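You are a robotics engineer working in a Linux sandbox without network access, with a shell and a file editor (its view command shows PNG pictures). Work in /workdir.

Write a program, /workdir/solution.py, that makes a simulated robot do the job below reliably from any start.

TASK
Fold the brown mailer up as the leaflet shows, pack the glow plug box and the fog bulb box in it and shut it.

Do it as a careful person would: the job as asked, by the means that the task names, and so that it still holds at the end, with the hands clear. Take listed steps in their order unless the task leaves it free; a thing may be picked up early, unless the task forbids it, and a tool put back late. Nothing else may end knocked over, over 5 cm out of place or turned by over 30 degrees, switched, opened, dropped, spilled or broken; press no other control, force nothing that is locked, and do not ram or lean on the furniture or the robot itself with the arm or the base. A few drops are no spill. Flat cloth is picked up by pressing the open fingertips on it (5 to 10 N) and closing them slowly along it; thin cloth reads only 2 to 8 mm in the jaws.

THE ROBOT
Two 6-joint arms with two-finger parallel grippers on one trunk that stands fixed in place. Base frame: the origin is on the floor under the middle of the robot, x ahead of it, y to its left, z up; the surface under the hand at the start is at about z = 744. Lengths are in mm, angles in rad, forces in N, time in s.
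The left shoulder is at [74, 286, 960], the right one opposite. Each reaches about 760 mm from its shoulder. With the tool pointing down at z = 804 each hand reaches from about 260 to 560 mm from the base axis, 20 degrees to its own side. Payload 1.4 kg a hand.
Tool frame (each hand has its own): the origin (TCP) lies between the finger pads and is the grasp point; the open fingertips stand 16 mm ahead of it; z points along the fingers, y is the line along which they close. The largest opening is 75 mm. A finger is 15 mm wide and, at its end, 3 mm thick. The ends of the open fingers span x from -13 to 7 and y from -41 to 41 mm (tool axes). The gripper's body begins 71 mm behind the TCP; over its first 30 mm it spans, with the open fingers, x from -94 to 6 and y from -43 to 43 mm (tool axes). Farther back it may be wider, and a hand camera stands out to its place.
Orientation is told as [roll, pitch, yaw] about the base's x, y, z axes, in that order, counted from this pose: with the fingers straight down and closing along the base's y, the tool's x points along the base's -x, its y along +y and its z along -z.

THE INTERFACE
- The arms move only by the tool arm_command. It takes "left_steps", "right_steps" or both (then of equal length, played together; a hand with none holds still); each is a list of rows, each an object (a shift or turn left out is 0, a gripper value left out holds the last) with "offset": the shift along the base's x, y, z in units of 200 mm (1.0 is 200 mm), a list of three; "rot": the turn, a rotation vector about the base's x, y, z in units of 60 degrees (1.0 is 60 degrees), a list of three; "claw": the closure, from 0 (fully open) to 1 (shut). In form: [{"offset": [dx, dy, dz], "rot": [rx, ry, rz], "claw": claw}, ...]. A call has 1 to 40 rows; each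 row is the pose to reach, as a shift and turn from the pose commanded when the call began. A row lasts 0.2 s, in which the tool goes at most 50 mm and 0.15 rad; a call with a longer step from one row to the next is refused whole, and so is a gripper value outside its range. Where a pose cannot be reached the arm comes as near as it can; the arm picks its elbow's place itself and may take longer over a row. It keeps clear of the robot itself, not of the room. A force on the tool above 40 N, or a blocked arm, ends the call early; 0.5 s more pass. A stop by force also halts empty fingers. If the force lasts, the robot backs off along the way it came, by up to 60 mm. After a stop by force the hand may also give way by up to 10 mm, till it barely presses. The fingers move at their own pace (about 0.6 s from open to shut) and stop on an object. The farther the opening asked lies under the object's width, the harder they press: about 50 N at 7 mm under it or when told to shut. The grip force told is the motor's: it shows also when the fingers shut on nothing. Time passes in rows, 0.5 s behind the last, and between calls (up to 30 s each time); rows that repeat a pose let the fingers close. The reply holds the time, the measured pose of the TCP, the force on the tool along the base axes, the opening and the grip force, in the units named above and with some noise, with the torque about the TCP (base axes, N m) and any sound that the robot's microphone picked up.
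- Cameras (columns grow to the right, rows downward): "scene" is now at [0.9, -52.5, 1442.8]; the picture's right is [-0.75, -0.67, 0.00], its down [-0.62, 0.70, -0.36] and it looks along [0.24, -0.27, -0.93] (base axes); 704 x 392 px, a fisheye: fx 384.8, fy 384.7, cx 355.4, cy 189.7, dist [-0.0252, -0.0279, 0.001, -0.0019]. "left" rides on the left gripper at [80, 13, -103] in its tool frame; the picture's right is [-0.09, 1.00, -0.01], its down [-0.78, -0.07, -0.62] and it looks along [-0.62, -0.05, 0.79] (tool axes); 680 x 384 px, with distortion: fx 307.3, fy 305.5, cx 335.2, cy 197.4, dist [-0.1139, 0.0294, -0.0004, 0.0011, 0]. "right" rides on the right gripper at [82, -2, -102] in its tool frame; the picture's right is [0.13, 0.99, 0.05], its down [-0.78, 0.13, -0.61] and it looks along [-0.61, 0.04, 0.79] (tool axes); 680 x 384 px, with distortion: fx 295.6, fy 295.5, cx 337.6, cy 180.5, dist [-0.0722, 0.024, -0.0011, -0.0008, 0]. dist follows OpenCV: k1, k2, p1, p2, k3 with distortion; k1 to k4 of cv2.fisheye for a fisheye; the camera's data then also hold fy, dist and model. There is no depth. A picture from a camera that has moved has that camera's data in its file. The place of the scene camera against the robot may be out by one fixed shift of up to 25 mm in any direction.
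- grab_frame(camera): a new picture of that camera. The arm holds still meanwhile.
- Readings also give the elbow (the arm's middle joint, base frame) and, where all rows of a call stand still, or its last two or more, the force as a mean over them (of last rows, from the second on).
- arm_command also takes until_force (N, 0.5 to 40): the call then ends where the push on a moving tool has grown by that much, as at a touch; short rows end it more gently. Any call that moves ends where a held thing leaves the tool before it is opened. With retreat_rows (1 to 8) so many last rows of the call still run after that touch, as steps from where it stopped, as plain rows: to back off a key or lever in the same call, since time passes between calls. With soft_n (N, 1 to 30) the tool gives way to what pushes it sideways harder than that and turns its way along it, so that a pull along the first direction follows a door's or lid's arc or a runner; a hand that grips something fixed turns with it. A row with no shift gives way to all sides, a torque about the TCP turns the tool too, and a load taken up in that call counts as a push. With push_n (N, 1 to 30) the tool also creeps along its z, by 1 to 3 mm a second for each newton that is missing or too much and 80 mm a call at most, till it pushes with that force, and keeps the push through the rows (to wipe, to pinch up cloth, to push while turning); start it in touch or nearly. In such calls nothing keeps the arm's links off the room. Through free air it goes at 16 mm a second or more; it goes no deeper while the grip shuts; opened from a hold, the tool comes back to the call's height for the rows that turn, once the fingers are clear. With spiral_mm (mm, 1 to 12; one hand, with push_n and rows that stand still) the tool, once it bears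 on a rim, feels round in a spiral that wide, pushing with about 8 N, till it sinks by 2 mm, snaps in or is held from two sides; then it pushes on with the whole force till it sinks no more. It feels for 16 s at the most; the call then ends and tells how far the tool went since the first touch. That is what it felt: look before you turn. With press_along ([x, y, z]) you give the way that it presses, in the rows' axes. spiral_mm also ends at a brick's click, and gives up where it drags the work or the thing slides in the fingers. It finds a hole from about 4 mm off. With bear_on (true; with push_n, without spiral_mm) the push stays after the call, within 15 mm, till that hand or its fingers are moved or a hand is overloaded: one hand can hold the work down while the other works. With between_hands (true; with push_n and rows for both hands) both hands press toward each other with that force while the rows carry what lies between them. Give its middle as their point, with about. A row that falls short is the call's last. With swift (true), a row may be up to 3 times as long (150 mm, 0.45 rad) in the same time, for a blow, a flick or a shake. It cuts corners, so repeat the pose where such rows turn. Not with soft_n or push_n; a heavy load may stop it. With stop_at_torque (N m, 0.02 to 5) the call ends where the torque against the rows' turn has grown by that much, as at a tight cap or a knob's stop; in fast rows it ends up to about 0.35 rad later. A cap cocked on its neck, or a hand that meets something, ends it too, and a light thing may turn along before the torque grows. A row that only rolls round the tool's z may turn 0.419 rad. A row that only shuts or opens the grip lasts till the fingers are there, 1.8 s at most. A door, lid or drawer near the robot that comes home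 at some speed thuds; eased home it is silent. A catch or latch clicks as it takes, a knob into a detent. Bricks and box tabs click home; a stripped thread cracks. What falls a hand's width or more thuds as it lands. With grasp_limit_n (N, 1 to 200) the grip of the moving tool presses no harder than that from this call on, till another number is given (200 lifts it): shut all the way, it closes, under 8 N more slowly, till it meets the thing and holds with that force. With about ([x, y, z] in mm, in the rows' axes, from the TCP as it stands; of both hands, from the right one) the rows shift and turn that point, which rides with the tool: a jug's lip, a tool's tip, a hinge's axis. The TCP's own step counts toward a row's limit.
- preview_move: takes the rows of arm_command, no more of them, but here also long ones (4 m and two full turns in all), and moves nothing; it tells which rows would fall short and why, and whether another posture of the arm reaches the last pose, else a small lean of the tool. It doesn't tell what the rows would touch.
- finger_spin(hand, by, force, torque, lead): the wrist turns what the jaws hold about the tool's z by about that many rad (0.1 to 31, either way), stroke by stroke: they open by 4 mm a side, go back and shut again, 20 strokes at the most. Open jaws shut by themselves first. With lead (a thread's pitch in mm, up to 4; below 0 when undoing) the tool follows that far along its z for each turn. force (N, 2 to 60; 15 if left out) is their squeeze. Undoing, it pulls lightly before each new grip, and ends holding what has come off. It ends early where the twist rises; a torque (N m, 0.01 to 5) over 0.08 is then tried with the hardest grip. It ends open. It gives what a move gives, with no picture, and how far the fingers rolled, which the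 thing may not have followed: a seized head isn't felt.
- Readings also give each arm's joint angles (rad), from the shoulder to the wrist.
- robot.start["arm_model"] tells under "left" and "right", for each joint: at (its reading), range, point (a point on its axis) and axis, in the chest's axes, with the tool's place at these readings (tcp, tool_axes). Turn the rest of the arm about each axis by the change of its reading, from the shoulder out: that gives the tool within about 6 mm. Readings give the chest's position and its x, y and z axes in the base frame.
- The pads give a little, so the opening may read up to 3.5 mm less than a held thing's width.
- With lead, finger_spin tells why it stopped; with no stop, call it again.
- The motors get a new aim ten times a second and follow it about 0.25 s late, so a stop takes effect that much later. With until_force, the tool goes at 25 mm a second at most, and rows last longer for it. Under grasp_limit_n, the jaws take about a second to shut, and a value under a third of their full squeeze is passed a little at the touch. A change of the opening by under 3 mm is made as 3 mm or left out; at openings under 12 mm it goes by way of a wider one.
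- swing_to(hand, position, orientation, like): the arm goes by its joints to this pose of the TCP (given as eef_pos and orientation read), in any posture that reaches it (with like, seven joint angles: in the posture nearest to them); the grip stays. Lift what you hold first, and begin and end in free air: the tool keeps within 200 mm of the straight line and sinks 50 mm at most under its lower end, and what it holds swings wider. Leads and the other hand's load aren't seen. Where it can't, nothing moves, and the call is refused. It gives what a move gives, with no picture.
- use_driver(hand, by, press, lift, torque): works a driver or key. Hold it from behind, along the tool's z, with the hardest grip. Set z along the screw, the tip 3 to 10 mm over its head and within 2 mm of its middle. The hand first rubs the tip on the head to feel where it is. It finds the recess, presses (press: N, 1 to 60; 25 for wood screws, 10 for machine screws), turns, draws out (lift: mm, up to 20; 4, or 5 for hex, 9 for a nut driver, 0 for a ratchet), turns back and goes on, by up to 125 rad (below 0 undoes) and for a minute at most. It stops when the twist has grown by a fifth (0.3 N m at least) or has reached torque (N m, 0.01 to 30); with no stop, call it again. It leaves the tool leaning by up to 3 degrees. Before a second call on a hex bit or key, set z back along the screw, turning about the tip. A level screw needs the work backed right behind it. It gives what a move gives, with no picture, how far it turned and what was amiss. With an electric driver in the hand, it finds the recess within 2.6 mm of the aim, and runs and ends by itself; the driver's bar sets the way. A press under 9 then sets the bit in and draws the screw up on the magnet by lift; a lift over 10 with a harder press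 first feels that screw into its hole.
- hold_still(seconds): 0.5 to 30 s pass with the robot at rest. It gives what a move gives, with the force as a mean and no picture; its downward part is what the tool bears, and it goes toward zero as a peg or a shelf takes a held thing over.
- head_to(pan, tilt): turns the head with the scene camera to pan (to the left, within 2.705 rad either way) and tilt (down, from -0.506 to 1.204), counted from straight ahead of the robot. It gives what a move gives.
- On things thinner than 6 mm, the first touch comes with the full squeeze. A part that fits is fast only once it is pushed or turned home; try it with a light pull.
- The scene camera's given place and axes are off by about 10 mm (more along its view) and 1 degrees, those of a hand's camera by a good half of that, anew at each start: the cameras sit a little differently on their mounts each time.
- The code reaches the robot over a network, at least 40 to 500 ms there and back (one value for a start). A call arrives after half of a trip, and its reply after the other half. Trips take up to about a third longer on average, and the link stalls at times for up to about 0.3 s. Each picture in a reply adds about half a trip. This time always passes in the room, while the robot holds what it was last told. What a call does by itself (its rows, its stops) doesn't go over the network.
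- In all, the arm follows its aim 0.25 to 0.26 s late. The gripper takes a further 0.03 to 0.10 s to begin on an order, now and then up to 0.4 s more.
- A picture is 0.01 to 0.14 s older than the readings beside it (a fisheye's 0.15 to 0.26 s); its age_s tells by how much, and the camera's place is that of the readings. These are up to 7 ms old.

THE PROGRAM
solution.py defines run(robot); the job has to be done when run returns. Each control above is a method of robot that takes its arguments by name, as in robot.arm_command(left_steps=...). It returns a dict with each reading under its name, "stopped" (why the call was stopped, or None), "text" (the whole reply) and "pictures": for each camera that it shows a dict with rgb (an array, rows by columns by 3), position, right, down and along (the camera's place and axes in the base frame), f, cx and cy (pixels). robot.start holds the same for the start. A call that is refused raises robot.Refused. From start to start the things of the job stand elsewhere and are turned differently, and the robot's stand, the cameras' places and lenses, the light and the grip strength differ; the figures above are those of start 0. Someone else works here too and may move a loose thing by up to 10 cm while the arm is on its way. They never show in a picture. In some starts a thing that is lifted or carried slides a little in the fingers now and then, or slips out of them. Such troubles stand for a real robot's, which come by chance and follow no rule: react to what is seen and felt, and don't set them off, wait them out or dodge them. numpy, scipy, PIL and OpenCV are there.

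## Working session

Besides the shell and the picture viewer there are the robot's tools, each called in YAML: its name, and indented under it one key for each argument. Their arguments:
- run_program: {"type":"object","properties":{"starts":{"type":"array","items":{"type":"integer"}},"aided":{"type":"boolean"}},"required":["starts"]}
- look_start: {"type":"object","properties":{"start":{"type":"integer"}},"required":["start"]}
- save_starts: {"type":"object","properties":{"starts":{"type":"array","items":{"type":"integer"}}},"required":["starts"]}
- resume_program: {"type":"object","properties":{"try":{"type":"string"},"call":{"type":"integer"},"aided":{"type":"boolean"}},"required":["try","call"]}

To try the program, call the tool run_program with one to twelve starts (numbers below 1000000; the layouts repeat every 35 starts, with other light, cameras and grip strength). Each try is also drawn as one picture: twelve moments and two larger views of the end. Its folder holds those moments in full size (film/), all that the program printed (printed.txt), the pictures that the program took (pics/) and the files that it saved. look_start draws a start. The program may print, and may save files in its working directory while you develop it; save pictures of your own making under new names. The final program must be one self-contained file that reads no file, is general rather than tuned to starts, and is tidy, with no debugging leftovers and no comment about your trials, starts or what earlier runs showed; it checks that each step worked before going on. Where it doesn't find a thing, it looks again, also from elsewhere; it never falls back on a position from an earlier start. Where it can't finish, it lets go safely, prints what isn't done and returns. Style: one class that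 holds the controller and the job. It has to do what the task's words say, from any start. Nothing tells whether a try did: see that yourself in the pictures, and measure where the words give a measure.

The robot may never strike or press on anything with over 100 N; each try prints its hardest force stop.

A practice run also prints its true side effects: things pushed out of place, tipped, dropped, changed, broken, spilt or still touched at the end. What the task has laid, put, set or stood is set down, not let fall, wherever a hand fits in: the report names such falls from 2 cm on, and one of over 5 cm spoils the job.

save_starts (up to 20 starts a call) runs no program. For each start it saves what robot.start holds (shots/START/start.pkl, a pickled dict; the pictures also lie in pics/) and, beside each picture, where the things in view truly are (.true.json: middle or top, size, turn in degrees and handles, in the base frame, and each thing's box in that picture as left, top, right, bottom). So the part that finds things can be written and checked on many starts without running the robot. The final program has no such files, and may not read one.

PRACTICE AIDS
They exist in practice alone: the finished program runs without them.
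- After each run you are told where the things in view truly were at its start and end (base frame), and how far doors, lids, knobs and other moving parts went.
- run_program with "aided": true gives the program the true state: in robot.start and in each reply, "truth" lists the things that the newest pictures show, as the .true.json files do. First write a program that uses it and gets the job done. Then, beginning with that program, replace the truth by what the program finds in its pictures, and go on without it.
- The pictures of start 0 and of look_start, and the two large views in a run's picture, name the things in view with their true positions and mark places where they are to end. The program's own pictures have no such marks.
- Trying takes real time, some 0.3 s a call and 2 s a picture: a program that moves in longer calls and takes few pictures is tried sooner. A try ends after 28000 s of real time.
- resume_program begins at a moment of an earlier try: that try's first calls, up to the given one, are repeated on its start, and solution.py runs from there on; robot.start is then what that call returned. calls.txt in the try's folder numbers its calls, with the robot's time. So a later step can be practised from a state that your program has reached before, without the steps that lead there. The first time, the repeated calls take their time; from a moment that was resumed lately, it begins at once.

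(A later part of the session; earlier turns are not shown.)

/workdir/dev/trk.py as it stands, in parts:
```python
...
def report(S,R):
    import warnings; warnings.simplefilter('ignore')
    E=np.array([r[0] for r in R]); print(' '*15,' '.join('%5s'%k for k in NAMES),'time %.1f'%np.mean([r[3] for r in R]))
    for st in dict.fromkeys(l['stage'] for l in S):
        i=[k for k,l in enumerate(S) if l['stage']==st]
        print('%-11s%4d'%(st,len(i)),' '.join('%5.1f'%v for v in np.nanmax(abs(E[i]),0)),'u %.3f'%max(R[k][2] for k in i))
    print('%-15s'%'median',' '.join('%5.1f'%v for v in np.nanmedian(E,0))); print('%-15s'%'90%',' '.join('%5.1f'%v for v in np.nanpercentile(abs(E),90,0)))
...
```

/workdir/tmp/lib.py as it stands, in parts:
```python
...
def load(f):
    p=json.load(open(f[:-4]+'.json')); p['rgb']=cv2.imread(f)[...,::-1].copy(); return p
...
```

```bash
cd /workdir && cat dev/harness.py; cat dev/trk.py; cat tmp/lg.py tmp/pic.py tmp/sub.py; cat dev/data.py
```

```text
# ======================= development harness =======================
import pickle, base64, zlib, copy, traceback, time
np.set_printoptions(precision=1,suppress=True,linewidth=220)
SHORT={'front wall':'F','back wall':'B','lid':'L','tuck flap':'T'}
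class Spy:
    def __init__(s,robot):
        s.r=robot; s.start=robot.start; s.Refused=robot.Refused; s.n=N0; s.f=open('log.txt','w'); s.T={}; s.rec=[]; s.states={}; s.job=None; s.fresh=[]; s.take(robot.start)
    def log(s,*a): print(*a,file=s.f,flush=True)
    def take(s,r):
        s.fresh=[]
        for t in r.get('truth',[]) or []:
            k=t['name'].replace('brown mailer','').strip() or 'M'; s.T[k]=t; s.fresh.append(k)
    def ang(s):
        o=''
        if 'M' in s.fresh:
            m=s.T['M']; d=carry(inv(s.job.mailer),m['centre'])-[0,0,1.5]; o='M(%.0f %.0f %.0f|%.0f/%d) '%(*d,(m['yaw']+90-yaw_of(s.job.mailer)+90)%180-90,m['tilt'])
        return o+' '.join(SHORT.get(k,''.join(w[0] for w in k.split()))+'=%.0f'%s.T[k]['now'] for k in sorted(s.fresh) if abs(s.T[k].get('now',0))>1.5 and (SHOW is None or any(w in k for w in SHOW)))
    def save(s):
        if s.job is not None: s.states[s.n]=pickle.dumps({k:v for k,v in s.job.__dict__.items() if k not in('robot','reading')})
    def __getattr__(s,name):
        fn=getattr(s.r,name)
        def call(**kw):
            s.save(); r=fn(**kw); s.n+=1; s.take(r); j=s.job
            s.rec.append(dict({k:v for k,v in r.items() if k!='pictures'},n=s.n,call=name,cam=kw.get('camera')))
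            if name=='arm_command':
                j.reading=r; o=[]
                for h in SIDE:
                    if h+'_steps' in kw:
                        st=kw[h+'_steps'][-1]; a=j.ordered[h]; R=turn(np.array(st['rot'])*np.radians(60))@a[:3,:3]
                        g=inv(j.mailer)@j.corrected(h,pose(a[:3,3]-16*a[:3,2]+200*np.array(st['offset']),R,(0,0,-16)),j.arm_error[h])
                        o.append('%s(%.0f %.0f %.0f) e(%.1f %.1f %.1f) F(%.0f %.0f %.0f) w%.0f'%(h[0],*g[:3,3],*(j.where(h)-g)[:3,3],*r[h+'_wrist_force'],r[h+'_gripper_width']))
                ex=[l[:150] for l in r['text'].split('\n') if not l.startswith(('left_','right_','chest','head','time_s','left joints','right joints','taken','stops so far'))]
                s.log(s.n,*o,s.ang(),*(['!!']+ex if ex else []))
            return r
        return call
def run(robot):
    global N0,FROM
    STATE,N0,FROM='',0,''
    if STATES and robot.start.get('time_s',1)>0:
        r=robot.start; FROM,N0=k=min(STATES,key=lambda k:abs(STATES[k][0]-r['time_s'])+norm(np.subtract(STATES[k][1],list(r['left_eef_pos'])+list(r['right_eef_pos'])))); STATE=STATES[k][2]
    spy=Spy(robot); spy.log('from',FROM,N0)
    if STATE:
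        j=Dev.__new__(Dev); j.__dict__.update(pickle.loads(zlib.decompress(base64.b85decode(STATE)))); j.robot=spy; j.reading=robot.start
    else: j=Dev(spy)
    spy.job=j
    global log; log=spy.log
    try: j.main()
    except Exception: spy.log(traceback.format_exc()[-900:])
    finally:
        spy.save(); spy.log('t=',j.reading.get('time_s')); pickle.dump((spy.rec,spy.states),open('rec.pkl','wb'))
SHOW=None
def true_mailer(s):
    T=s.robot.T; piv={'front wall':-56.5,'back wall':56.5,'left outer wall':98j,'right outer wall':-98j}
    a=[complex(*T['M']['centre'][:2])]; b=[0]; th=[]
    for k in piv:
        if k in s.robot.fresh: a.append(complex(*T[k]['pivot'][:2])); b.append(piv[k]); th.append(complex(*T[k]['axis'][:2])*1j/piv[k]*abs(piv[k]))
    if not th: y=yaw_of(s.mailer); return flat_pose(*T['M']['centre'][:2],0,y+(T['M']['yaw']+180-y)%180-90)
    a=np.array(a);b=np.array(b); t=np.angle(((a-a.mean())*np.conj(b-b.mean())).sum()/1e4+np.mean(th)); c=a.mean()-b.mean()*np.exp(1j*t)
    return flat_pose(c.real,c.imag,0,np.degrees(t))
def sync(s):
    if not hasattr(s,'t2w'): s.t2w=s.mailer@inv(true_mailer(s))
    s.mailer=s.t2w@true_mailer(s)
def pics(s,*c):
    for k in c: s.picture({'s':'scene','l':'left','r':'right'}[k])
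MailerJob.sync=sync; MailerJob.pics=pics

LONG={k:{'front':'front wall','back':'back wall','flap':'tuck flap'}.get(k,k.replace('outer','outer wall').replace('inner','inner wall').replace('top','wall top').replace('wing','lid wing')) for k in PANELS}
def true_look(s,*a,**k):
    s.picture('scene'); s.sync()
    for k,v in LONG.items():
        if v in s.robot.fresh: s.folds[k]=s.robot.T[v]['now']
    return True
if not hasattr(MailerJob,'look'): MailerJob.look=true_look
MailerJob.clicks=0

def tbox(s):
    for k in BOX_HUE:
        if k in s.robot.fresh:
            t=s.robot.T[k]; w=s.t2w@flat_pose(*t['centre'][:2],0,t['yaw']); b=inv(s.mailer)@w
            log('  true',k[:4],b[:2,3],'yaw %.0f'%yaw_of(b),t['size'],t['tilt'],t['foot_top_z'],*(['est err',(s.boxes[k][0]-w)[:2,3],'%.1f'%((yaw_of(inv(w)@s.boxes[k][0])+90)%180-90),s.boxes[k][1]] if k in s.boxes else []))
MailerJob.tbox=tbox
# offline tracker test: python3 dev/trk.py filter [step] -> tmp/trk.pkl
import sys,time,os; os.environ['OMP_NUM_THREADS']=os.environ['OPENBLAS_NUM_THREADS']='1'; sys.path[:0]=['/workdir/tmp']
from lib import *
cv2.setNumThreads(1)
LONG={k:{'front':'front wall','back':'back wall','flap':'tuck flap'}.get(k,k.replace('outer','outer wall').replace('inner','inner wall').replace('top','wall top').replace('wing','lid wing')) for k in PANELS}
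L=pickle.load(open('/workdir/tmp/looks.pkl','rb'))
L=[l for l in L if not np.array_equal(l['before']['mailer'],l['after']['mailer']) or l['before']['folds']!=l['after']['folds']]
def state_of(d): return np.array([*d['mailer'][:2,3],yaw_of(d['mailer']),*(d['folds'].get(k,0) for k in CREASES)])
def backdrop(run,C={}):
    if run not in C:
        l=[l for l in L if l['run'].split('_')[1]==run.split('_')[1]][0]; p=load(l['f']); a=l['after']
        m=paint(mailer_outlines(p,pose((0,0,-a['mailer'][2,3]))@a['scene_camera'],state_of(a)),np.ones((18,1)),np.s_[0:392,0:704])[1::3,1::3,0]
        C[run]=cv2.dilate(np.uint8((card_and_shade(p)[0]>.3)&(cv2.dilate(m,np.ones((13,13)))==0)),np.ones((5,5)))>0
    return C[run]
def one(l,keep=False,off=None):
    j=MailerJob.__new__(MailerJob); j.__dict__.update(pickle.loads(pickle.dumps(l['before']))); j.reading=l['reading']; p=load(l['f']); j.picture=lambda c:p
    j.backdrop=backdrop(l['run'])
    j.folds={k:v for k,v in j.folds.items() if abs(v)>7 or k=='lid' and j.folds.get('back',0)>7}; j.locked=set()
    for h in SIDE:
        if j.folds.get(h+' top',0)>65:
            n={h+' outer':90,h+' top':84,h+' inner':96,h+' front ear':90,h+' back ear':90}; j.folds.update(n); j.locked|=set(n)
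    if len(j.locked)==10: j.folds.update(front=89,back=91); j.locked|={'front','back'}
    if off is not None: off(j)
    t=time.process_time(); r=j.look(); t=time.process_time()-t
    e=state_of(j.__dict__)-state_of(l['after']); e[2]=(e[2]+180)%360-180; e[3:][[LONG[k] not in l['T'] for k in CREASES]]=np.nan
    return (e,r[1],r[2],t)+((j,p,r) if keep else ())
def show(ls,off=None):
    ims=[]
    for l in ls:
        e,c,u,t,j,p,r=one(l,True,off); print(l['run'],l['n'],e,'%.0f %.3f'%(c,u))
        im=p['rgb'][...,::-1]*(.55+.45*r[4][...,None]); im=cv2.resize(np.uint8(im[50:310,200:500]),None,fx=2,fy=2,interpolation=cv2.INTER_CUBIC)
        for _,px in mailer_outlines(p,pose((0,0,-j.mailer[2,3]))@j.scene_camera,r[0]): cv2.polylines(im,[np.int32(16*(2*(px[1::2]-(200,50))+.5))],True,(255,0,0),1,cv2.LINE_AA,4)
        ims.append(im)
    while len(ims)%3: ims.append(ims[0]*0)
    cv2.imwrite('/workdir/tmp/a.png',np.vstack([np.hstack(ims[i:i+3]) for i in range(0,len(ims),3)]))
def pick(run,*ns): return [l for l in L if run in l['run'] and l['n'] in ns]
NAMES='x y yaw'.split()+[''.join(w[0] for w in k.split()) if ' ' in k else k[:4] for k in CREASES]
def report(S,R):
    import warnings; warnings.simplefilter('ignore')
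    E=np.array([r[0] for r in R]); print(' '*15,' '.join('%5s'%k for k in NAMES),'time %.1f'%np.mean([r[3] for r in R]))
    for st in dict.fromkeys(l['stage'] for l in S):
        i=[k for k,l in enumerate(S) if l['stage']==st]
        print('%-11s%4d'%(st,len(i)),' '.join('%5.1f'%v for v in np.nanmax(abs(E[i]),0)),'u %.3f'%max(R[k][2] for k in i))
    print('%-15s'%'median',' '.join('%5.1f'%v for v in np.nanmedian(E,0))); print('%-15s'%'90%',' '.join('%5.1f'%v for v in np.nanpercentile(abs(E),90,0)))
if __name__=='__main__':
    from multiprocessing import Pool
    S=[l for l in L if re.search(sys.argv[1],l['run']+l['stage'])][::int((sys.argv+[1])[2])]
    P.update(eval((sys.argv+['{}']*2)[3]))
    R=Pool(2).map(one,S); pickle.dump(([(l['run'],l['n'],l['stage']) for l in S],R),open('/workdir/tmp/trk.pkl','wb')); report(S,R)
# lg.py run from to : compact log (angles only when changed)
import sys,re,glob
d=sorted(glob.glob(f'/workdir/runs/*{sys.argv[1]}*'))[-1]; a,b=(list(map(int,sys.argv[2:4]))+[0,9999][len(sys.argv[2:4]):]); n=0; last={}
def ch(m):
    k,v=m[1],int(m[2])
    if abs(last.get(k,0)-v)<2: return ''
    last[k]=v; return m[0]
def mm(m):
    v=list(map(float,re.split('[ |/]',m[1])))
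    if 'M' in last and max(abs(p-q) for p,q in zip(v,last['M']))<2: return ''
    last['M']=v; return m[0]
for l in open(d+'/log.txt'):
    m=re.match(r'(\d+) ',l); l=l.rstrip()
    if m: n=int(m[1])
    if a<=n<=b and not l.startswith(('  true','at ')):
        if m:
            l=re.sub(r' e\(([^)]*)\)',lambda m:'' if max(abs(float(v)) for v in m[1].split())<4.5 else 'e('+' '.join('%.0f'%float(v) for v in m[1].split())+')',l)
            l=re.sub(r' F\(([^)]*)\)',lambda m:'' if max(abs(float(v)) for v in m[1].split())<6 else m[0][1:],l)
            l=re.sub(r' M\(([^)]*)\)',mm,re.sub(r' (\w+)=(-?\d+)',ch,l)).replace(' w0','')
        print(re.sub(r'\(the readings.*|; the commanded.*|out of reach, approached as far as the arm can|the force on the tool passed|stopped in','',l)[:170])
# pic.py run call [call..] : crops of scene pictures taken by these calls -> tmp/a.png
import sys,glob,pickle,cv2,numpy as np
def files(d):
    rec=pickle.load(open(d+'/rec.pkl','rb'))[0]; g=[r for r in rec if r['call']=='grab_frame']
    fs=sorted(glob.glob(d+'/pics/*.png'),key=lambda f:int(f.split('/')[-1].split('_')[0]))
    return {r['n']:(f,r) for r,f in zip(g[::-1],fs[::-1])}
if __name__=='__main__':
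    d=sorted(glob.glob(f'/workdir/runs/*{sys.argv[1]}*'))[-1]; F=files(d); ims=[]
    for n in map(int,sys.argv[2:]):
        n=min(F,key=lambda k:abs(k-n)); im=cv2.imread(F[n][0])
        im=cv2.resize(im[50:270,230:470],None,fx=2,fy=2,interpolation=cv2.INTER_CUBIC) if 'scene' in F[n][0] else cv2.resize(im[::-1,::-1][:,130:550],(480,440))
        ims.append(cv2.putText(im.copy(),str(n),(5,20),0,.7,(0,0,255),2))
    while len(ims)>3 and len(ims)%3: ims.append(ims[0]*0)
    cv2.imwrite('/workdir/tmp/a.png',np.vstack([np.hstack(ims[i:i+3]) for i in range(0,len(ims),3)]))
def sub(f,*prs):
    import glob; f=glob.glob('/workdir/src/'+f+'*')[0]; s=open(f).read()
    for a,b in zip(prs[::2],prs[1::2]):
        if isinstance(a,tuple):
            i=s.index(a[0]); j=s.index(a[1],i+1) if a[1] else len(s); s=s[:i]+b+s[j:]
        else:
            assert a in s,a; s=s.replace(a,b)
    open(f,'w').write(s)
# collects looks of aided runs -> tmp/looks.pkl
import sys; sys.path[:0]=['/workdir/tmp']
from lib import *
from pic import files
out=[]
for d in sorted(sum((glob.glob(f'/workdir/runs/{r}*') for r in sys.argv[1:]),[])):
    rec,states=pickle.load(open(d+'/rec.pkl','rb')); stage={}; cur='-'
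    for l in open(d+'/log.txt'):
        if l[0]=='#': cur=l[2:].strip()
        elif l[0].isdigit(): stage[int(l.split()[0])]=cur
    for n,(f,r) in sorted(files(d).items()):
        if r['cam']!='scene' or n-1 not in states: continue
        a,b=pickle.loads(states[n-1]),pickle.loads(states[n])
        if 't2w' not in a: continue
        T={t['name'].replace('brown mailer','').strip() or 'M':t for t in r.get('truth',[])}
        rd=[q for q in rec if q['n']<n and 'left_eef_pos' in q]
        if not rd or not T: continue
        out.append(dict(run=d.split('/')[-1],n=n,f=f,before=a,after=b,T=T,reading={k:v for k,v in rd[-1].items() if k!='truth'},stage=stage.get(max([k for k in stage if k<n],default=0),'-')))
pickle.dump(out,open('/workdir/tmp/looks.pkl','wb')); print(len(out))
```

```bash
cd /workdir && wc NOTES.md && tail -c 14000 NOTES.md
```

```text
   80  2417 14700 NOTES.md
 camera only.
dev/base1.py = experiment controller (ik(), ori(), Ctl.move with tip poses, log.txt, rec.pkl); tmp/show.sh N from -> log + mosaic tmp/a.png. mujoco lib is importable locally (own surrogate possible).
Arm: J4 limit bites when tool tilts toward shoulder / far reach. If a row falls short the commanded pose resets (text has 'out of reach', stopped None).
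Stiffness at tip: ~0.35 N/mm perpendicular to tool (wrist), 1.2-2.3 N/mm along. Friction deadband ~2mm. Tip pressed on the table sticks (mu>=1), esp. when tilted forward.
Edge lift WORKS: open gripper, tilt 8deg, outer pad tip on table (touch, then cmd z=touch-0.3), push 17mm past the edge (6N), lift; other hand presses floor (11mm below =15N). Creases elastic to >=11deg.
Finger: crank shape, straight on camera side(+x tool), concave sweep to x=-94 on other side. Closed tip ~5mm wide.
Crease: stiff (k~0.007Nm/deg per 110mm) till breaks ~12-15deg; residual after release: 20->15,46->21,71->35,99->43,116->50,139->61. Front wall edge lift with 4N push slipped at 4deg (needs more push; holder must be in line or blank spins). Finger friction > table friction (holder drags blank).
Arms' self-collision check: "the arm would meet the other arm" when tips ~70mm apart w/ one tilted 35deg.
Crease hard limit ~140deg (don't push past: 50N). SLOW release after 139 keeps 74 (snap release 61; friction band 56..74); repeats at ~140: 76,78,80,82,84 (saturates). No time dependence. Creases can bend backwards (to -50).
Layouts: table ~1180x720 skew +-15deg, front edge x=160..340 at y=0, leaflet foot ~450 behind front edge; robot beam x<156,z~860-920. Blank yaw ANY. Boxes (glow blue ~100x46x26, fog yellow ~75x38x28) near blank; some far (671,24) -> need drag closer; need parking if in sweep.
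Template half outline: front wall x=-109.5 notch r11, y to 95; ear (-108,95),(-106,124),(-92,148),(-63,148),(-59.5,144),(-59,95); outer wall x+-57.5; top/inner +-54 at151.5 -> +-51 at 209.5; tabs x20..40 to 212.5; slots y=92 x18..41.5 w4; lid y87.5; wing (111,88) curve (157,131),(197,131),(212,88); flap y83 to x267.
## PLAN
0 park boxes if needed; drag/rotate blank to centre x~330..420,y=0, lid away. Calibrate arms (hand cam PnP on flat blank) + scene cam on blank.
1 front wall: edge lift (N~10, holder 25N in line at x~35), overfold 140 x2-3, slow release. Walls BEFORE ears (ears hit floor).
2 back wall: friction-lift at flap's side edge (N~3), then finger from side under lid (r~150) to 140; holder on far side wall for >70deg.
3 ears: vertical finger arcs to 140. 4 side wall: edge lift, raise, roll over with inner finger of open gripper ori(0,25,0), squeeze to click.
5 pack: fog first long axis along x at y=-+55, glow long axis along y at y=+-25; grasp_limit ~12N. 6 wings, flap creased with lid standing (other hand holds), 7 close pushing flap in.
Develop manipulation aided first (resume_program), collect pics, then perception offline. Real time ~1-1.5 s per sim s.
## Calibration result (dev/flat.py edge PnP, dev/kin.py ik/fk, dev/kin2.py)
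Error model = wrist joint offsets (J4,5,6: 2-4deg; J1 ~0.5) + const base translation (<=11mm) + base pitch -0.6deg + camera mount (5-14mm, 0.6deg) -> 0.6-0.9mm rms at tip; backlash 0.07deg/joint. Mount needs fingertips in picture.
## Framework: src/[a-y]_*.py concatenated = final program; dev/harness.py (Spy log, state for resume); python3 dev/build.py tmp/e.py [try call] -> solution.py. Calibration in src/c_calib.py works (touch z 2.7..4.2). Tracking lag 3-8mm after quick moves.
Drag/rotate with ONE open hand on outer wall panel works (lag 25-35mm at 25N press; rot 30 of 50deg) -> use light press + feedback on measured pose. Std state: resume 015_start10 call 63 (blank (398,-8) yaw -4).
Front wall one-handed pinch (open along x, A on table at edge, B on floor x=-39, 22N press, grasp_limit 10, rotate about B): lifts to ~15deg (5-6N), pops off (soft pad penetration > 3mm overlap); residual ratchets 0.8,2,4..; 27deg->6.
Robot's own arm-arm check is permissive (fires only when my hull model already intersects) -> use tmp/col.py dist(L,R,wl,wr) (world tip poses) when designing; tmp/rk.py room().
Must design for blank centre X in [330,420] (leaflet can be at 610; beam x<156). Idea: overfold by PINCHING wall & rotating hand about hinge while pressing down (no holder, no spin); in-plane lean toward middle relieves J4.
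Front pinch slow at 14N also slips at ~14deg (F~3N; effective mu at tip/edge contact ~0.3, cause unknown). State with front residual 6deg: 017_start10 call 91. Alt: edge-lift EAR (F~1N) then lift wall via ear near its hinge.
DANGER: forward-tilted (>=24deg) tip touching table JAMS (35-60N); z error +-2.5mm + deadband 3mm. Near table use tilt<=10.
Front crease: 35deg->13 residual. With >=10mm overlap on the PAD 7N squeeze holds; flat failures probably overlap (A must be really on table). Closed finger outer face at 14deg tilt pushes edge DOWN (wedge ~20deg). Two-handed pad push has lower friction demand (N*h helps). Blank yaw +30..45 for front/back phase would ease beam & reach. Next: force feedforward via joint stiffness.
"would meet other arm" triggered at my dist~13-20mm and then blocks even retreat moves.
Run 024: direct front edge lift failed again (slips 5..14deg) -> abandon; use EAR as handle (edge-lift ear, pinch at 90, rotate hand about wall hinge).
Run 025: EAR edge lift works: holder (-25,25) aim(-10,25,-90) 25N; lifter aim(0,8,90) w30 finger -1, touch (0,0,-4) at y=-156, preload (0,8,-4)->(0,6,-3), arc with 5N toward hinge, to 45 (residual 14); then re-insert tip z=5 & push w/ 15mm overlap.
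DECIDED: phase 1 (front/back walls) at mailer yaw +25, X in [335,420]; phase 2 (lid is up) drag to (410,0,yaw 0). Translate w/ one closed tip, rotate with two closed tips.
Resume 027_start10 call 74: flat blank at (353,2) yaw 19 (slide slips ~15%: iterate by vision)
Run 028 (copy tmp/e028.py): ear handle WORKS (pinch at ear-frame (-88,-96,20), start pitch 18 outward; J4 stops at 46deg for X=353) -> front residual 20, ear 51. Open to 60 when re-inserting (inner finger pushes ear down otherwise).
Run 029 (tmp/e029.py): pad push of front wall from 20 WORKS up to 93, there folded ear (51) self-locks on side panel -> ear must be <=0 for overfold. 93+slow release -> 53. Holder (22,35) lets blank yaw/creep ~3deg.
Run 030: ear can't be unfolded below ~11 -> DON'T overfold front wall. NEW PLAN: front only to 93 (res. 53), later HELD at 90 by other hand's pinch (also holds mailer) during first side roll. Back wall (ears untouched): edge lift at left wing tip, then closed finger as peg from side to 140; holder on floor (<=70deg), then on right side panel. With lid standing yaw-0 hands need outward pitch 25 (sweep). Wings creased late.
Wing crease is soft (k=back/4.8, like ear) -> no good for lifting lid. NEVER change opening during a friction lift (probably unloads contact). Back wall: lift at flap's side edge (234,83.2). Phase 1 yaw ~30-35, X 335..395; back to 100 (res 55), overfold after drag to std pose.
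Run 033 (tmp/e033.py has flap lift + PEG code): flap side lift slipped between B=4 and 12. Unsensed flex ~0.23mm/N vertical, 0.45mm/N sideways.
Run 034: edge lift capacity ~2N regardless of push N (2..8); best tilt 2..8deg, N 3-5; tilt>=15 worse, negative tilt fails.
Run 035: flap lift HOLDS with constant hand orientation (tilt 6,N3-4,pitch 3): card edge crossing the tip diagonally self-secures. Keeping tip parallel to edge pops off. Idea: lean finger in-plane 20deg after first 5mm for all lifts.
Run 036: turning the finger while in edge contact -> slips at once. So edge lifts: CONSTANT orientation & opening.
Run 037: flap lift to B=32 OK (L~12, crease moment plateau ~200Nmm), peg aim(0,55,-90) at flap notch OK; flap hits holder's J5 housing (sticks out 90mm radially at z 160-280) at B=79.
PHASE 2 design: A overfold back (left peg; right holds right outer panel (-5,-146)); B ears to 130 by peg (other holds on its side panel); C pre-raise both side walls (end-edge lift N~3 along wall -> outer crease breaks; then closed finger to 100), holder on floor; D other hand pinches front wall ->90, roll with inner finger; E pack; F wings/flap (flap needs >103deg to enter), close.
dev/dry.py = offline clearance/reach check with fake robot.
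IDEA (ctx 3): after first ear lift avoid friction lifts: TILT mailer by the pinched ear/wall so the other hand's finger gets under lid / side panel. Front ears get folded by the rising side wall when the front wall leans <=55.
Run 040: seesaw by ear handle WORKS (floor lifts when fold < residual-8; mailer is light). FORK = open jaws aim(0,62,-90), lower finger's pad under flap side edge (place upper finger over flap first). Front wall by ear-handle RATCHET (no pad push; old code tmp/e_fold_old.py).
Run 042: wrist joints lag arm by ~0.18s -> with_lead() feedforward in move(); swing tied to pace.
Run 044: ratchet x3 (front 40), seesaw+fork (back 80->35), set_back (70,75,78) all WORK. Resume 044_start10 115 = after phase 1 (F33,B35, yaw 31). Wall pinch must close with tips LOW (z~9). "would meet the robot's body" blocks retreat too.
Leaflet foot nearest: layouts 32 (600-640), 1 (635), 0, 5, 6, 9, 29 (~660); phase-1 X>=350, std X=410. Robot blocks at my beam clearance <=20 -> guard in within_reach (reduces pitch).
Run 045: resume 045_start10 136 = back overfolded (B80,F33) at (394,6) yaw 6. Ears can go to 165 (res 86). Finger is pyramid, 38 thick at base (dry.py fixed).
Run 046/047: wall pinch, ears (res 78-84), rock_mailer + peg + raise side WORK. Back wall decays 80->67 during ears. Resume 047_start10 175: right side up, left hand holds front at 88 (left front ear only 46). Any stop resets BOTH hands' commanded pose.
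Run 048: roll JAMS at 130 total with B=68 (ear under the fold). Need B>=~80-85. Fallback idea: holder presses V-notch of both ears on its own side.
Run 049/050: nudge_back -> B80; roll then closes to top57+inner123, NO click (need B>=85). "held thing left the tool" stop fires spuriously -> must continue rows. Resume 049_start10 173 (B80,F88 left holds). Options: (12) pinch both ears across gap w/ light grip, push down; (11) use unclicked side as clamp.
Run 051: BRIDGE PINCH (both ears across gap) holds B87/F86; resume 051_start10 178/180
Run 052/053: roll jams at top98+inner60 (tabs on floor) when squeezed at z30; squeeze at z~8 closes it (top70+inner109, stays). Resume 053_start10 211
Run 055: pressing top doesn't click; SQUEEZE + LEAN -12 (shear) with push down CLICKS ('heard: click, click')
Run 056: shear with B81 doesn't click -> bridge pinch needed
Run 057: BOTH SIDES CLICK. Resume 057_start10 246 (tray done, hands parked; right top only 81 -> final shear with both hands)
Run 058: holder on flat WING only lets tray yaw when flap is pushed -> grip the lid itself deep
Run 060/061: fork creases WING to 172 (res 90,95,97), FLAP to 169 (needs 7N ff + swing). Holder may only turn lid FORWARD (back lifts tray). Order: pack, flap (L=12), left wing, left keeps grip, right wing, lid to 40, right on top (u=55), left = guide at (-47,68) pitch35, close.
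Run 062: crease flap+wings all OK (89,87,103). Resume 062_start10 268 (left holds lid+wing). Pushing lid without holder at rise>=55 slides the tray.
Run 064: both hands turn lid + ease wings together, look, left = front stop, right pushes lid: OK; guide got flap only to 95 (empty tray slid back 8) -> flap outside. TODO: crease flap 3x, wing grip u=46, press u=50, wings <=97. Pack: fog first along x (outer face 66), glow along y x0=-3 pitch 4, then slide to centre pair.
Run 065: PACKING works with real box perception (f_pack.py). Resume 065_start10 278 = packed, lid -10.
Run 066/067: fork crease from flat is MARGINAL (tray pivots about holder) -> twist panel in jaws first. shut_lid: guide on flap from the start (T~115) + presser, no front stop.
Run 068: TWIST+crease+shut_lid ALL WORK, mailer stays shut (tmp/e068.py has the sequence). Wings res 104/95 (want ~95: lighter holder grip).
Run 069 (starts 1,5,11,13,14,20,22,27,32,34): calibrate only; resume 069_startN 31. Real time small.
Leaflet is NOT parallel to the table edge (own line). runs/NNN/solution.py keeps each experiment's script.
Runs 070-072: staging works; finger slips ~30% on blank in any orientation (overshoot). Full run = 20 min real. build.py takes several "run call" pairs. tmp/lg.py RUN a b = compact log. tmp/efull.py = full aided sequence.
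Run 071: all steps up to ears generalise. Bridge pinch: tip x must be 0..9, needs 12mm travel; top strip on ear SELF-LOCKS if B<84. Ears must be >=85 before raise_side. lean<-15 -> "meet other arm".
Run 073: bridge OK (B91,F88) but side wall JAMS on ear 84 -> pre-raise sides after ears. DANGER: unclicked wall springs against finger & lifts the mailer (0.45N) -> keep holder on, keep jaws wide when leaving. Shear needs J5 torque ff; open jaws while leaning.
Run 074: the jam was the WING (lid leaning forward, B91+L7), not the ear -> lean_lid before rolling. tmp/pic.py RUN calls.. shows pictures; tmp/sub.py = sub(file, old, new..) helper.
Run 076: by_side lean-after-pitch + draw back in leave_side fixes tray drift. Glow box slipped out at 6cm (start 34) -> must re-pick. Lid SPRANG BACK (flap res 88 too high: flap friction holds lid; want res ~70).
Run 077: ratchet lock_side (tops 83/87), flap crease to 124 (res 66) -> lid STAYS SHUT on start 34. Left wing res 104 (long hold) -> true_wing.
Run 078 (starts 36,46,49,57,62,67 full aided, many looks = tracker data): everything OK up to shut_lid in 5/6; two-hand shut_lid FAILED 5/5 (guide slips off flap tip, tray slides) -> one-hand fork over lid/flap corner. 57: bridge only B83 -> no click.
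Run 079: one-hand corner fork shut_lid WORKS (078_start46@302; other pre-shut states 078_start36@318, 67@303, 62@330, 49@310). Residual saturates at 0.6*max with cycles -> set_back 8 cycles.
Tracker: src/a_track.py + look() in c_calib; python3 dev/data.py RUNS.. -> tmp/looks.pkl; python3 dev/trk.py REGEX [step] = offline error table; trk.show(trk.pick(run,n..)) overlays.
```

```bash
cd /workdir; echo; cat tmp/lib.py; cat dev/dry.py | head -60; ls runs | tail -12; cat runs/078_start57/printed.txt | head -5; ls runs/078_start57
```

```text
import glob,json,pickle
exec(''.join(open(f).read() for f in sorted(glob.glob('/workdir/src/[a-y]_*.py'))))
np.set_printoptions(precision=1,suppress=True,linewidth=220)
def load(f):
    p=json.load(open(f[:-4]+'.json')); p['rgb']=cv2.imread(f)[...,::-1].copy(); return p
def job(run,n):
    j=MailerJob.__new__(MailerJob); j.__dict__.update(pickle.loads(pickle.load(open(f'/workdir/runs/{run}/rec.pkl','rb'))[1][n])); return j
# offline check: python3 dev/dry.py X yaw "folds-dict" "stmt; stmt"
import sys,glob; sys.path[:0]=['/workdir/dev']
exec(''.join(open(f).read() for f in sorted(glob.glob('/workdir/src/[a-y]_*.py'))))
from scipy.spatial import cKDTree
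import traceback
def box(x,y,z,st=7): return np.stack(np.meshgrid(*[np.linspace(a,b,max(2,int(abs(b-a)/st)+1)) for a,b in(x,y,z)]),-1).reshape(-1,3)
def cyl(c,r,z): return np.array([[c[0]+r*cos(a),c[1]+r*sin(a),k] for a in range(0,360,20) for k in np.arange(z[0],z[1],7)])
def parts(w,C={}):
    w=int(w/4)*4
    if w not in C:
        f=[]
        for z in np.arange(0,88,5):
            x0=np.interp(z,[0,20,40,60,75,82],[-10,-18,-32,-52,-75,-94]); t=np.interp(z,[0,20,40,60,80],[2.5,9,18,27,37])
            for sg in(1,-1): f.append(box((x0,7),(sg*w/2,sg*(w/2+t)),(-z,-z)))
        f=np.vstack(f)
        C[w]=dict(finger=f[f[:,2]<-44],body=box((-94,6),(-43,43),(-87,-117)),wrist=cyl((-44,0),30,(-215,-117)),cam=np.vstack([box((68,100),(-22,22),(-112,-145)),box((0,70),(-8,8),(-130,-150))]))
    return C[w]
J5=box((-25,90),(-30,30),(-28,100),10)
def world(h,T,w):
    d={k:carry(T,v) for k,v in parts(w).items()}; q=joints_for(h,T)[0]; W=T[:3,3]-T[:3,:3]@WRIST_TO_TIP
    d['j5']=carry(pose(W,turn([0,0,q[0]])@turn([0,q[1]+q[2]+q[3]-np.pi,0])),J5); return d
PP={}
for k,(_,_,_,o) in PANELS.items():
    g=box((o[:,0].min(),o[:,0].max()),(o[:,1].min(),o[:,1].max()),(1.5,1.5),5)[::2]; PP[k]=g[[cv2.pointPolygonTest(o.astype('f'),tuple(p[:2]),False)>=0 for p in g]]
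class Dry(MailerJob):
    def __init__(s,X,yaw,folds):
        s.mailer=flat_pose(X,0,748,yaw); s.folds=dict(folds); s.arm_error={h:np.zeros(18) for h in SIDE}; s.opening={h:OPEN for h in SIDE}
        s.ordered={h:pose((230,400*g,960),aim(30*g)) for h,g in SIDE.items()}; s.calls=[]
    def read_pose(s,h): return s.ordered[h]
    def station(s,h,p,a,o=0.,f=0,force=None,lowest=True): return MailerJob.station(s,h,p,a,o,f,force if FF else None,lowest)
    def look(s,*a,**k): return True
    pics=look
    def play(s,rows,options):
        fr=[f for f in traceback.extract_stack() if f.name not in('play','move','<genexpr>','shift')][-1]
        n=len(next(iter(rows.values()))); full={h:rows.get(h,[(s.ordered[h],s.opening[h])]*n) for h in SIDE}
        s.calls.append((fr.name,list(rows),full,dict(s.folds),s.mailer))
        for h,p in rows.items(): s.ordered[h],s.opening[h]=p[-1]
        s.clicks=2; s.reading={'text':'click','stopped':None,**{h+'_gripper_width':max(s.opening[h],2.) for h in SIDE}}
        return True
    def report(s):
        for i,(name,hands,rows,f0,M) in enumerate(s.calls):
            f1=s.calls[i+1][3] if i+1<len(s.calls) else s.folds; n=len(rows['left']); bad={}
            def note(key,v,lim,k):
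                if v<lim and v<bad.get(key,(99,))[0]: bad[key]=(v,k)
            for k in sorted({*range(0,n,2),n-1}):
                for h in hands: note(h[0]+' room',100*joints_for(h,rows[h][k][0])[1],5,k)
                if FF: continue
                W={h:world(h,*rows[h][k]) for h in SIDE}; u=(k+1)/n
                P=panel_poses({p:(1-u)*f0.get(p,0)+u*f1.get(p,0) for p in PANELS}); names=[p for p in PP for _ in PP[p]]
                tree=cKDTree(np.vstack([carry(M@P[p],PP[p]) for p in PP]))
                note('hands',cKDTree(np.vstack(list(W['left'].values()))).query(np.vstack(list(W['right'].values())),distance_upper_bound=40)[0].min(),28,k)
                for h in SIDE:
                    for part,pts in W[h].items():
                        d,j=tree.query(pts,distance_upper_bound=15)
                        if d.min()<15 and (part,names[j[d.argmin()]])!=('finger','front'): note(f'{h[0]}.{part}~{names[j[d.argmin()]]}',d.min(),10,k)
                        note(f'{h[0]}.{part}~beam',norm(np.maximum(0,np.maximum(pts-[156,360,920],[-100,-360,860]-pts)),axis=1).min(),30,k)
                        note(f'{h[0]}.{part}~table',pts[:,2].min()-748,12,k)
            if bad: print('FF'*FF,i,name,'; '.join(f'{k} {v:.0f}@{r}/{n}' for k,(v,r) in bad.items()))
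if __name__=='__main__':
  for X in map(float,sys.argv[1].split(',')):
073_start34
074_start34
075_start34
076_start34
077_start34
078_start36
078_start46
078_start49
078_start57
078_start62
078_start67
079_start46
calls.txt
film
film.png
log.txt
pics
printed.txt
rec.pkl
solution.py
```

```bash
cd /workdir && python3 tmp/lg.py 078_start49 60 320 | cut -c1-130
```

```text
62 l(180 61 29) r(-80 1 31) M(-2 2 1|-1/0)
63 l(79 -15 -4)e(13 10 8)F(-6 4 6) r(-39 244 1)e(2 -25 2)F(5 -3 13) M(-37 106 1|-51/0)
64 l(82 -14 -4)e(10 9 8)F(2 -2 10) r(-37 252 1)e(-0 -29 1)F(7 -3 16)
65 l(92 -5 54) r(-37 222 52)
66 l(169 396 222) w75 r(-367 -198 222) w75 M(10 -42 1|9/0)
70 l(159 61 28) r(-61 -59 31) M(-2 1 1|-1/0)
71 l(182 39 -3)e(-7 12 7)F(-3 1 6) r(-93 57 1)e(12 -17 3)F(4 -2 9) M(-2 35 1|-13/0)
72 l(174 51 54) r(-81 40 55)
73 l(97 411 222) w75 r(-326 -268 222) w75 M(5 -16 1|6/0)
77 l(99 61 30) r(-21 -119 31) M(-2 0 1|-1/0)
78 l(102 91 -3)e(-0 -20 8)F(1 -1 12) r(-74 -74 -3)e(26 -17 9)F(5 -1 8) M(-7 12 1|-5/0)
79 l(103 89 -3)e(-2 -17 8)F(-1 -0 9) r(-78 -70 -3)e(26 -16 9)F(6 -1 8) M(-8 15 1|-6/0)
80 l(101 72 55) r(-51 -86 56)
81 l(97 411 222) w74 r(-326 -268 222) w75 M(-3 -3 1|1/0)
# raise_front
86 l(-22 61 27) M(-2 -0 1|-0/0)
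87 l(-23 94 -10)e(2 -25 12)F(-0 0 27)
89 r(-82 -126 18) w60
90 r(-80 -125 1) w60
91 r(-82 -99 4)e(0 -16 1)F(-0 -4 6) w60
92 r(-81 -84 49)e(-1 -9 -1) w60 rfe=55
93 r(-86 -92 36) w25 rfe=71
94 r(-86 -92 36) w25
95 r(-81 -96 21) w2 rfe=90
96 r(-56 -96 31) w2 F=50
97 r(-74 -96 26) w2 F=22
98 r(-74 -96 26) w24 rfe=78
99 r(-74 -96 28) w2 F=20 rfe=90
100 r(-43 -96 29)e(-8 1 3) w2 M(0 -1 1|1/0) F=69
101 r(-68 -96 30) w2 F=34
102 r(-68 -96 30) w24 rfe=78
103 r(-68 -96 32) w2 F=31 rfe=90
104 r(-35 -96 26)e(-10 1 3) w2 F=80
105 r(-63 -96 32) w2 F=41
# raise_back
107 r(-67 -94 32) w24 M(-2 -0 1|-0/0) rfe=77
108 r(-64 -96 29) w2 rfe=89
109 l(134 263 150)
111 l(234 80 43) w75
112 r(-77 -96 25) w2 M(-3 -2 14|-1/14) F=22
113 l(234 46 43) w75
114 r(-71 -96 29) w24 M(-9 2 5|-1/4) F=33 rfe=72
115 r(-81 -110 84) w60 rfe=52
116 r(-12 -26 27)
117 r(-61 -27 -19)e(40 -0 21)F(-1 -0 24) M(-9 3 1|-2/0) B=4 L=3
118 l(64 47 207) w75 B=79 L=11
119 l(210 116 117) w75 B=34
120 l(137 261 150) w75
121 r(-193 -215 150)
# square_up
124 l(19 60 28) r(-21 -180 31) M(-2 1 1|-1/0)
125 l(146 -20 -4)e(-15 11 8)F(-7 1 6) r(-97 -145 -3)e(31 -10 9)F(4 1 7) M(59 -24 1|-33/0) B=31
126 l(131 -9 114) r(-66 -156 116)
127 l(-95 290 150) r(-95 -290 150) M(-4 7 1|1/0)
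# set_back
130 r(-6 -146 27) M(-2 -1 1|-0/0)
131 r(-18 -184 -25)e(7 32 25)F(0 -1 27)
132 l(215 63 80)e(-4 0 -3)
133 l(-97 64 99) L=15 rbe=-3 rwt=2
134 l(132 63 158) B=70
135 l(-97 64 99)
136 l(132 63 158) B=75
137 l(-97 64 99)
138 l(132 63 158) B=77
139 l(-97 64 99)
140 l(132 63 158) B=79
141 l(-97 64 99)e(2 -1 4)
142 l(132 63 158)
143 l(132 153 158)
144 l(-87 284 150) r(-99 -296 150)
# fold_ears
147 r(-108 -61 63) w46
148 r(-71 -61 24)e(5 4 5) w3 M(9 1 1|-1/0) B=77 F=54
149 r(-57 -61 27)e(4 3 4)F(-3 -2 7) w3 M(7 1 1|-0/0) F=86
151 l(81 165 45) M(-2 -1 1|-0/0)
152 l(59 55 22) B=55 lbe=172
153 l(31 120 28) B=60 lbe=91
154 l(6 174 81)
155 l(-99 139 65)
156 l(-41 60 25)e(6 3 2) lfe=172
157 l(-29 121 25) lfe=91
158 l(-53 148 97)
159 l(-7 235 20)
160 r(-66 -68 43) w3 M(-5 -5 14|1/6) F=83 row=4
161 l(-8 188 8)
162 r(-66 -64 27)F(-3 -4 10) w3 M(-4 -4 1|1/0) F=86 liw=4 low=9 lwt=5
163 l(-8 100 94) low=82
164 l(-7 234 59) low=39
165 l(-93 281 150)
167 r(-71 -61 24) w3 M(8 1 1|-1/0) B=62 F=54
168 r(-103 -61 84) w40 M(5 -0 1|-1/0) F=48
169 r(-107 -295 150) w40
171 l(-97 61 63) w46 M(-2 -1 1|-1/0)
172 l(-71 61 24) w2 M(0 -2 1|0/0) B=64 F=56
173 l(-57 61 27) w2 M(1 -5 1|-1/0) F=87
175 r(82 -165 41) M(-1 -2 1|-1/0)
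176 r(61 -56 21) M(2 -0 1|-0/0) B=50 rbe=172
177 r(34 -120 31) rbe=92
178 r(9 -174 85)
179 r(-70 -160 68) B=60
180 r(-41 -59 24)e(7 -2 1) rfe=172
181 r(-28 -121 25) M(0 0 1|-1/0) rfe=92
182 r(-52 -148 96)
183 r(-8 -235 20)
184 l(-60 69 43) w2 M(0 1 16|-1/8) F=82
185 r(-7 -188 8)
186 l(-60 65 27) w2 M(0 0 1|-1/0) F=86 riw=4 row=9 rwt=5
187 r(-8 -100 94)e(1 -5 -3) row=83
188 r(-8 -234 59) row=40
189 r(-119 -293 150)
# roll_sides
193 r(177 -63 130)
194 r(125 -63 162)e(-2 -2 -5) B=80
195 r(125 -153 163) M(-1 -2 1|-0/0)
197 r(5 -95 56) w28
198 r(5 -95 19) w28
199 r(5 -95 19) w3
200 r(-34 -108 -18)e(31 11 21)F(-6 -3 26) w3 B=91 row=38
201 r(-10 -100 -4)e(11 4 11)F(-10 -3 21) w2
202 l(-59 61 97) w36
203 l(-99 285 150) w36
204 l(2 63 173)
205 l(26 63 177) M(3 -1 1|-2/0) L=-10
206 l(26 163 177)
208 l(-7 182 29) M(-2 -2 1|-1/0)
209 l(-8 100 94) liw=2 low=86 lwt=3
210 l(-10 84 31) w38 liw=29 low=88 lwt=98
211 l(-7 95 10)e(5 0 4)F(2 -1 6) w8 liw=110 low=90 lwt=70
212 r(-7 -212 127) w28 M(-2 -4 1|0/0)
213 l(-22 108 -3)e(20 -30 11)F(1 4 23) w12 M(6 -24 1|0/0) F=84 liw=100 lwt=81 row=32 !! heard: click, click
214 l(-7 95 10) w8 M(0 0 2|0/0) F=86
215 l(-22 108 -3)e(15 -36 9)F(-1 5 22) w11 M(5 -28 1|0/0) liw=96 lwt=85
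216 l(-7 95 10) w8 M(4 1 1|-1/0) liw=98 lwt=83 L=-8
217 l(-7 83 98) w75
218 l(-111 282 150) w75
220 l(-61 61 71) w46 M(-1 -2 1|-1/0)
221 l(-58 61 27) w2 M(1 -1 1|0/0)
222 l(-57 61 27) w2 F=88
224 r(-8 -182 29) M(-1 -1 1|-0/0)
225 r(-8 -100 94) riw=2 row=87 rwt=3
226 r(-10 -84 31) w37 M(-1 1 1|-0/0) rfe=90 riw=31 row=90 rwt=99
227 r(-7 -95 10)e(6 1 3)F(3 3 6) w8 M(-1 3 1|-0/0) rbe=90 riw=111 rwt=69
228 l(-59 61 97) w36
229 l(-118 280 150) w36
230 r(-23 -108 -4)e(21 33 11)F(2 -4 21) w11 M(6 26 1|-0/0) riw=102 rwt=78
231 r(-7 -95 10) w8 M(-2 -3 1|-0/0) riw=104
232 r(-23 -108 -4)e(19 32 9)F(-1 -8 20) w11 M(5 22 1|-0/0) riw=100 rwt=80 !! heard: click, click
233 r(-7 -95 10) w8 M(1 -2 2|-0/0)
234 r(-23 -108 -4)e(17 32 10)F(0 -8 21) w11 M(7 22 1|-0/0) riw=98 rwt=83
235 r(-7 -95 10) w8 M(4 -2 3|1/0)
236 r(-7 -83 98) w75 M(4 -2 1|1/0) rwt=81
237 r(-129 -300 150) w75
# pack
239 l(-212 397 222) w75 r(-245 -402 222) w75 M(-2 -2 1|-0/0)
242 r(-136 -397 80) w75
244 r(-110 -402 10) w75
245 r(-110 -402 10) w36
246 r(-110 -402 25) w36
247 r(-21 -230 93) w36
in hand [(array([-1.3,  2.4, -6.2,  2.6, 16.4,  2.7]), np.float64(2.8744723546668913))]
250 r(7 -48 91) w36
251 r(7 -48 17) w36
252 r(5 -48 18) w43
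253 r(5 -48 93) w43
254 r(-140 -297 150) w43
255 l(-109 385 80) w75
257 l(-82 387 9) w75
258 l(-82 387 9) w46
259 l(-82 387 24) w46
260 l(-21 230 92) w46
in hand [(array([ 4.1, -0.1, -1.5,  0.3,  0.7, -0.3]), np.float64(0.6993251943278203)), (array([-21.2,  32.7,  76.7,   3.2,  26.7,
263 l(-4 34 86) w46
264 l(2 21 12) w46 M(1 -2 1|-1/0)
265 l(3 21 15) w52
266 l(3 21 90) w52
267 l(-117 283 150) w52
# fold_lid
269 r(56 -70 79) w49 M(-1 -2 1|-1/0)
270 r(56 -70 79) w3 M(1 -2 1|0/0)
271 r(47 -95 34)e(6 22 38)F(2 1 15) w3 L=2
273 l(47 63 188) w46 M(-2 -2 1|-0/0)
274 l(47 63 188) w2 T=-2
275 l(25 63 171) w3 T=68
276 l(34 63 184) w2 F=90 T=32
277 l(25 113 198) w30
278 l(56 1 205) w15
279 l(41 7 149)e(0 -5 6) w45 L=4 T=117
280 l(42 6 141)e(-5 -2 3) w36 T=129
281 l(55 1 215) w11 T=68
282 l(50 166 209)
284 l(51 109 111) w44
285 l(51 109 111) w2
286 l(31 94 110) w2 llw=69
287 l(40 105 111) w2 llw=32 L=2 rlw=2
288 l(13 148 125) w30
289 l(62 127 110) w12
290 l(43 76 112) w46 llw=109
291 l(50 58 109) w6 llw=172
292 l(40 82 66)e(8 -20 38)F(-0 2 18) w6
293 r(50 -165 113) w40 L=4
295 r(50 -109 111) w44
296 r(50 -109 111) w2
297 r(30 -94 110)e(3 -1 5) w3 M(0 -3 1|1/0) rlw=70
298 r(39 -105 110) w2 rlw=32
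299 r(12 -148 125) w30
300 r(61 -127 110) w15
301 r(42 -76 112) w45 rlw=113
302 r(49 -58 109) w6 rlw=172 T=65
303 l(44 69 87)e(4 -8 18)F(-2 1 8) w6 r(44 -70 86)e(5 9 21)F(2 -2 11) w6
304 l(61 138 110) w11 r(61 -138 110) w10 llw=104 L=-2 rlw=95
305 l(54 166 124) r(54 -166 124)
307 l(-25 59 128) M(-2 -2 1|-0/0)
308 l(-30 69 128) llw=84
309 l(-40 166 153)
# shut_lid
311 l(43 1 205) r(87 -2 119)
312 l(-34 2 79) r(-8 -9 69)e(5 -0 -2) M(-64 2 1|-13/0) L=2 T=96
313 l(-84 2 104) r(-9 -10 60) M(-70 4 1|-14/0) T=73
314 r(-8 -2 83)
315 l(-124 284 150) r(-148 -295 150) M(-80 0 1|-19/0)
317 l(-259 332 222) w75 r(-39 -437 222) w75 M(-1 -2 1|-1/0)
t= 782.6
```

```bash
cd /workdir && python3 - <<'E'
import pickle,sys
sys.path[:0]=['dev']
import trk
S,R=pickle.load(open('tmp/trk.pkl','rb'))
print(len(S)); trk.report([dict(stage=s[2]) for s in S],R)
import glob,numpy as np
W=[]
for d in glob.glob('runs/07[68]*'):
    rec,st=pickle.load(open(d+'/rec.pkl','rb'))
    for r in rec:
        for h in('left','right'):
            if h+'_gripper_width' in r and r[h+'_gripper_width']<8: W.append(r[h+'_gripper_width'])
h,e=np.histogram(W,np.arange(-1,8,.25)); print(dict(zip(e.round(2).tolist(),h.tolist())))
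E
```

```text
154
                    x     y   yaw  fron  back   lid  flap   lfe   rfe   lbe   rbe    lo    ro    lt    rt    li    ri    lw    rw time 0.6
make_room    21  18.8  22.9  20.1   0.1   0.0   0.0   0.1   0.1   0.1   0.1   0.1   0.0   0.2   0.2   0.1   0.2   0.2   0.1   0.1 u 0.247
raise_front  12   2.5   1.4   0.5   3.8   0.0   0.0   0.0   0.2   1.1   0.7   0.1   0.7   0.0   0.2   0.1   0.2   0.1   0.4   0.1 u 0.002
raise_back   12   1.9   0.7   0.5   4.8   0.0   7.2   0.1   0.2   3.0   0.7   0.1   0.7   0.9   0.2   0.1   0.2   0.2   0.5   0.1 u 0.003
square_up     6   1.4   1.1   0.5   5.4   nan   nan   nan   0.2   7.6   1.5   0.1   0.0   0.1   0.2   0.1   0.2   0.1   0.5   nan u 0.001
set_back      6   0.7   1.0   0.5   nan   nan   nan   nan   0.2   1.4   1.3   1.3   0.0   0.0   0.2   1.3   0.2   0.1   0.5   0.1 u 0.033
fold_ears    30   2.6   2.1   0.7   4.9   5.4   6.6   1.5   1.8   1.3   3.8   5.1   3.5   3.2   1.4   1.4   1.4   1.4   0.5   0.1 u 0.031
roll_sides   27   1.9   3.0   1.3   5.8   5.2   7.9   1.4   0.5   2.4   1.8   2.8   4.7   5.0   2.5   3.7   1.6   2.8   0.5   0.1 u 0.037
pack         15   1.2   1.1   0.6   0.4   1.6   8.9   1.3   0.5   0.5   0.5   0.5   0.5   0.5   2.5   3.7   1.6   2.8   0.5   0.1 u 0.036
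fold_lid     25   1.6   1.1   0.8   0.5   0.5   2.2   4.5   0.5   0.5   0.5   0.5   0.5   0.5   2.5   3.7   1.6   2.8   8.7   2.3 u 0.044
median           -0.4  -0.4   0.1  -1.4   0.0   0.3   0.0   0.0   0.1   0.0   0.5   0.0   0.0   0.1   0.0  -0.6  -0.1  -0.1   0.0
90%               1.8   1.6   0.6   4.1   3.3   4.2   3.1   0.5   1.3   1.5   1.5   0.7   1.9   2.2   2.7   1.4   1.8   0.5   1.4
{-1.0: 0, -0.75: 0, -0.5: 0, -0.25: 0, 0.0: 962, 0.25: 1, 0.5: 0, 0.75: 0, 1.0: 0, 1.25: 0, 1.5: 0, 1.75: 0, 2.0: 242, 2.25: 142, 2.5: 120, 2.75: 115, 3.0: 19, 3.25: 0, 3.5: 0, 3.75: 0, 4.0: 0, 4.25: 0, 4.5: 0, 4.75: 0, 5.0: 0, 5.25: 0, 5.5: 5, 5.75: 15, 6.0: 17, 6.25: 14, 6.5: 23, 6.75: 5, 7.0: 3, 7.25: 1, 7.5: 0}
```

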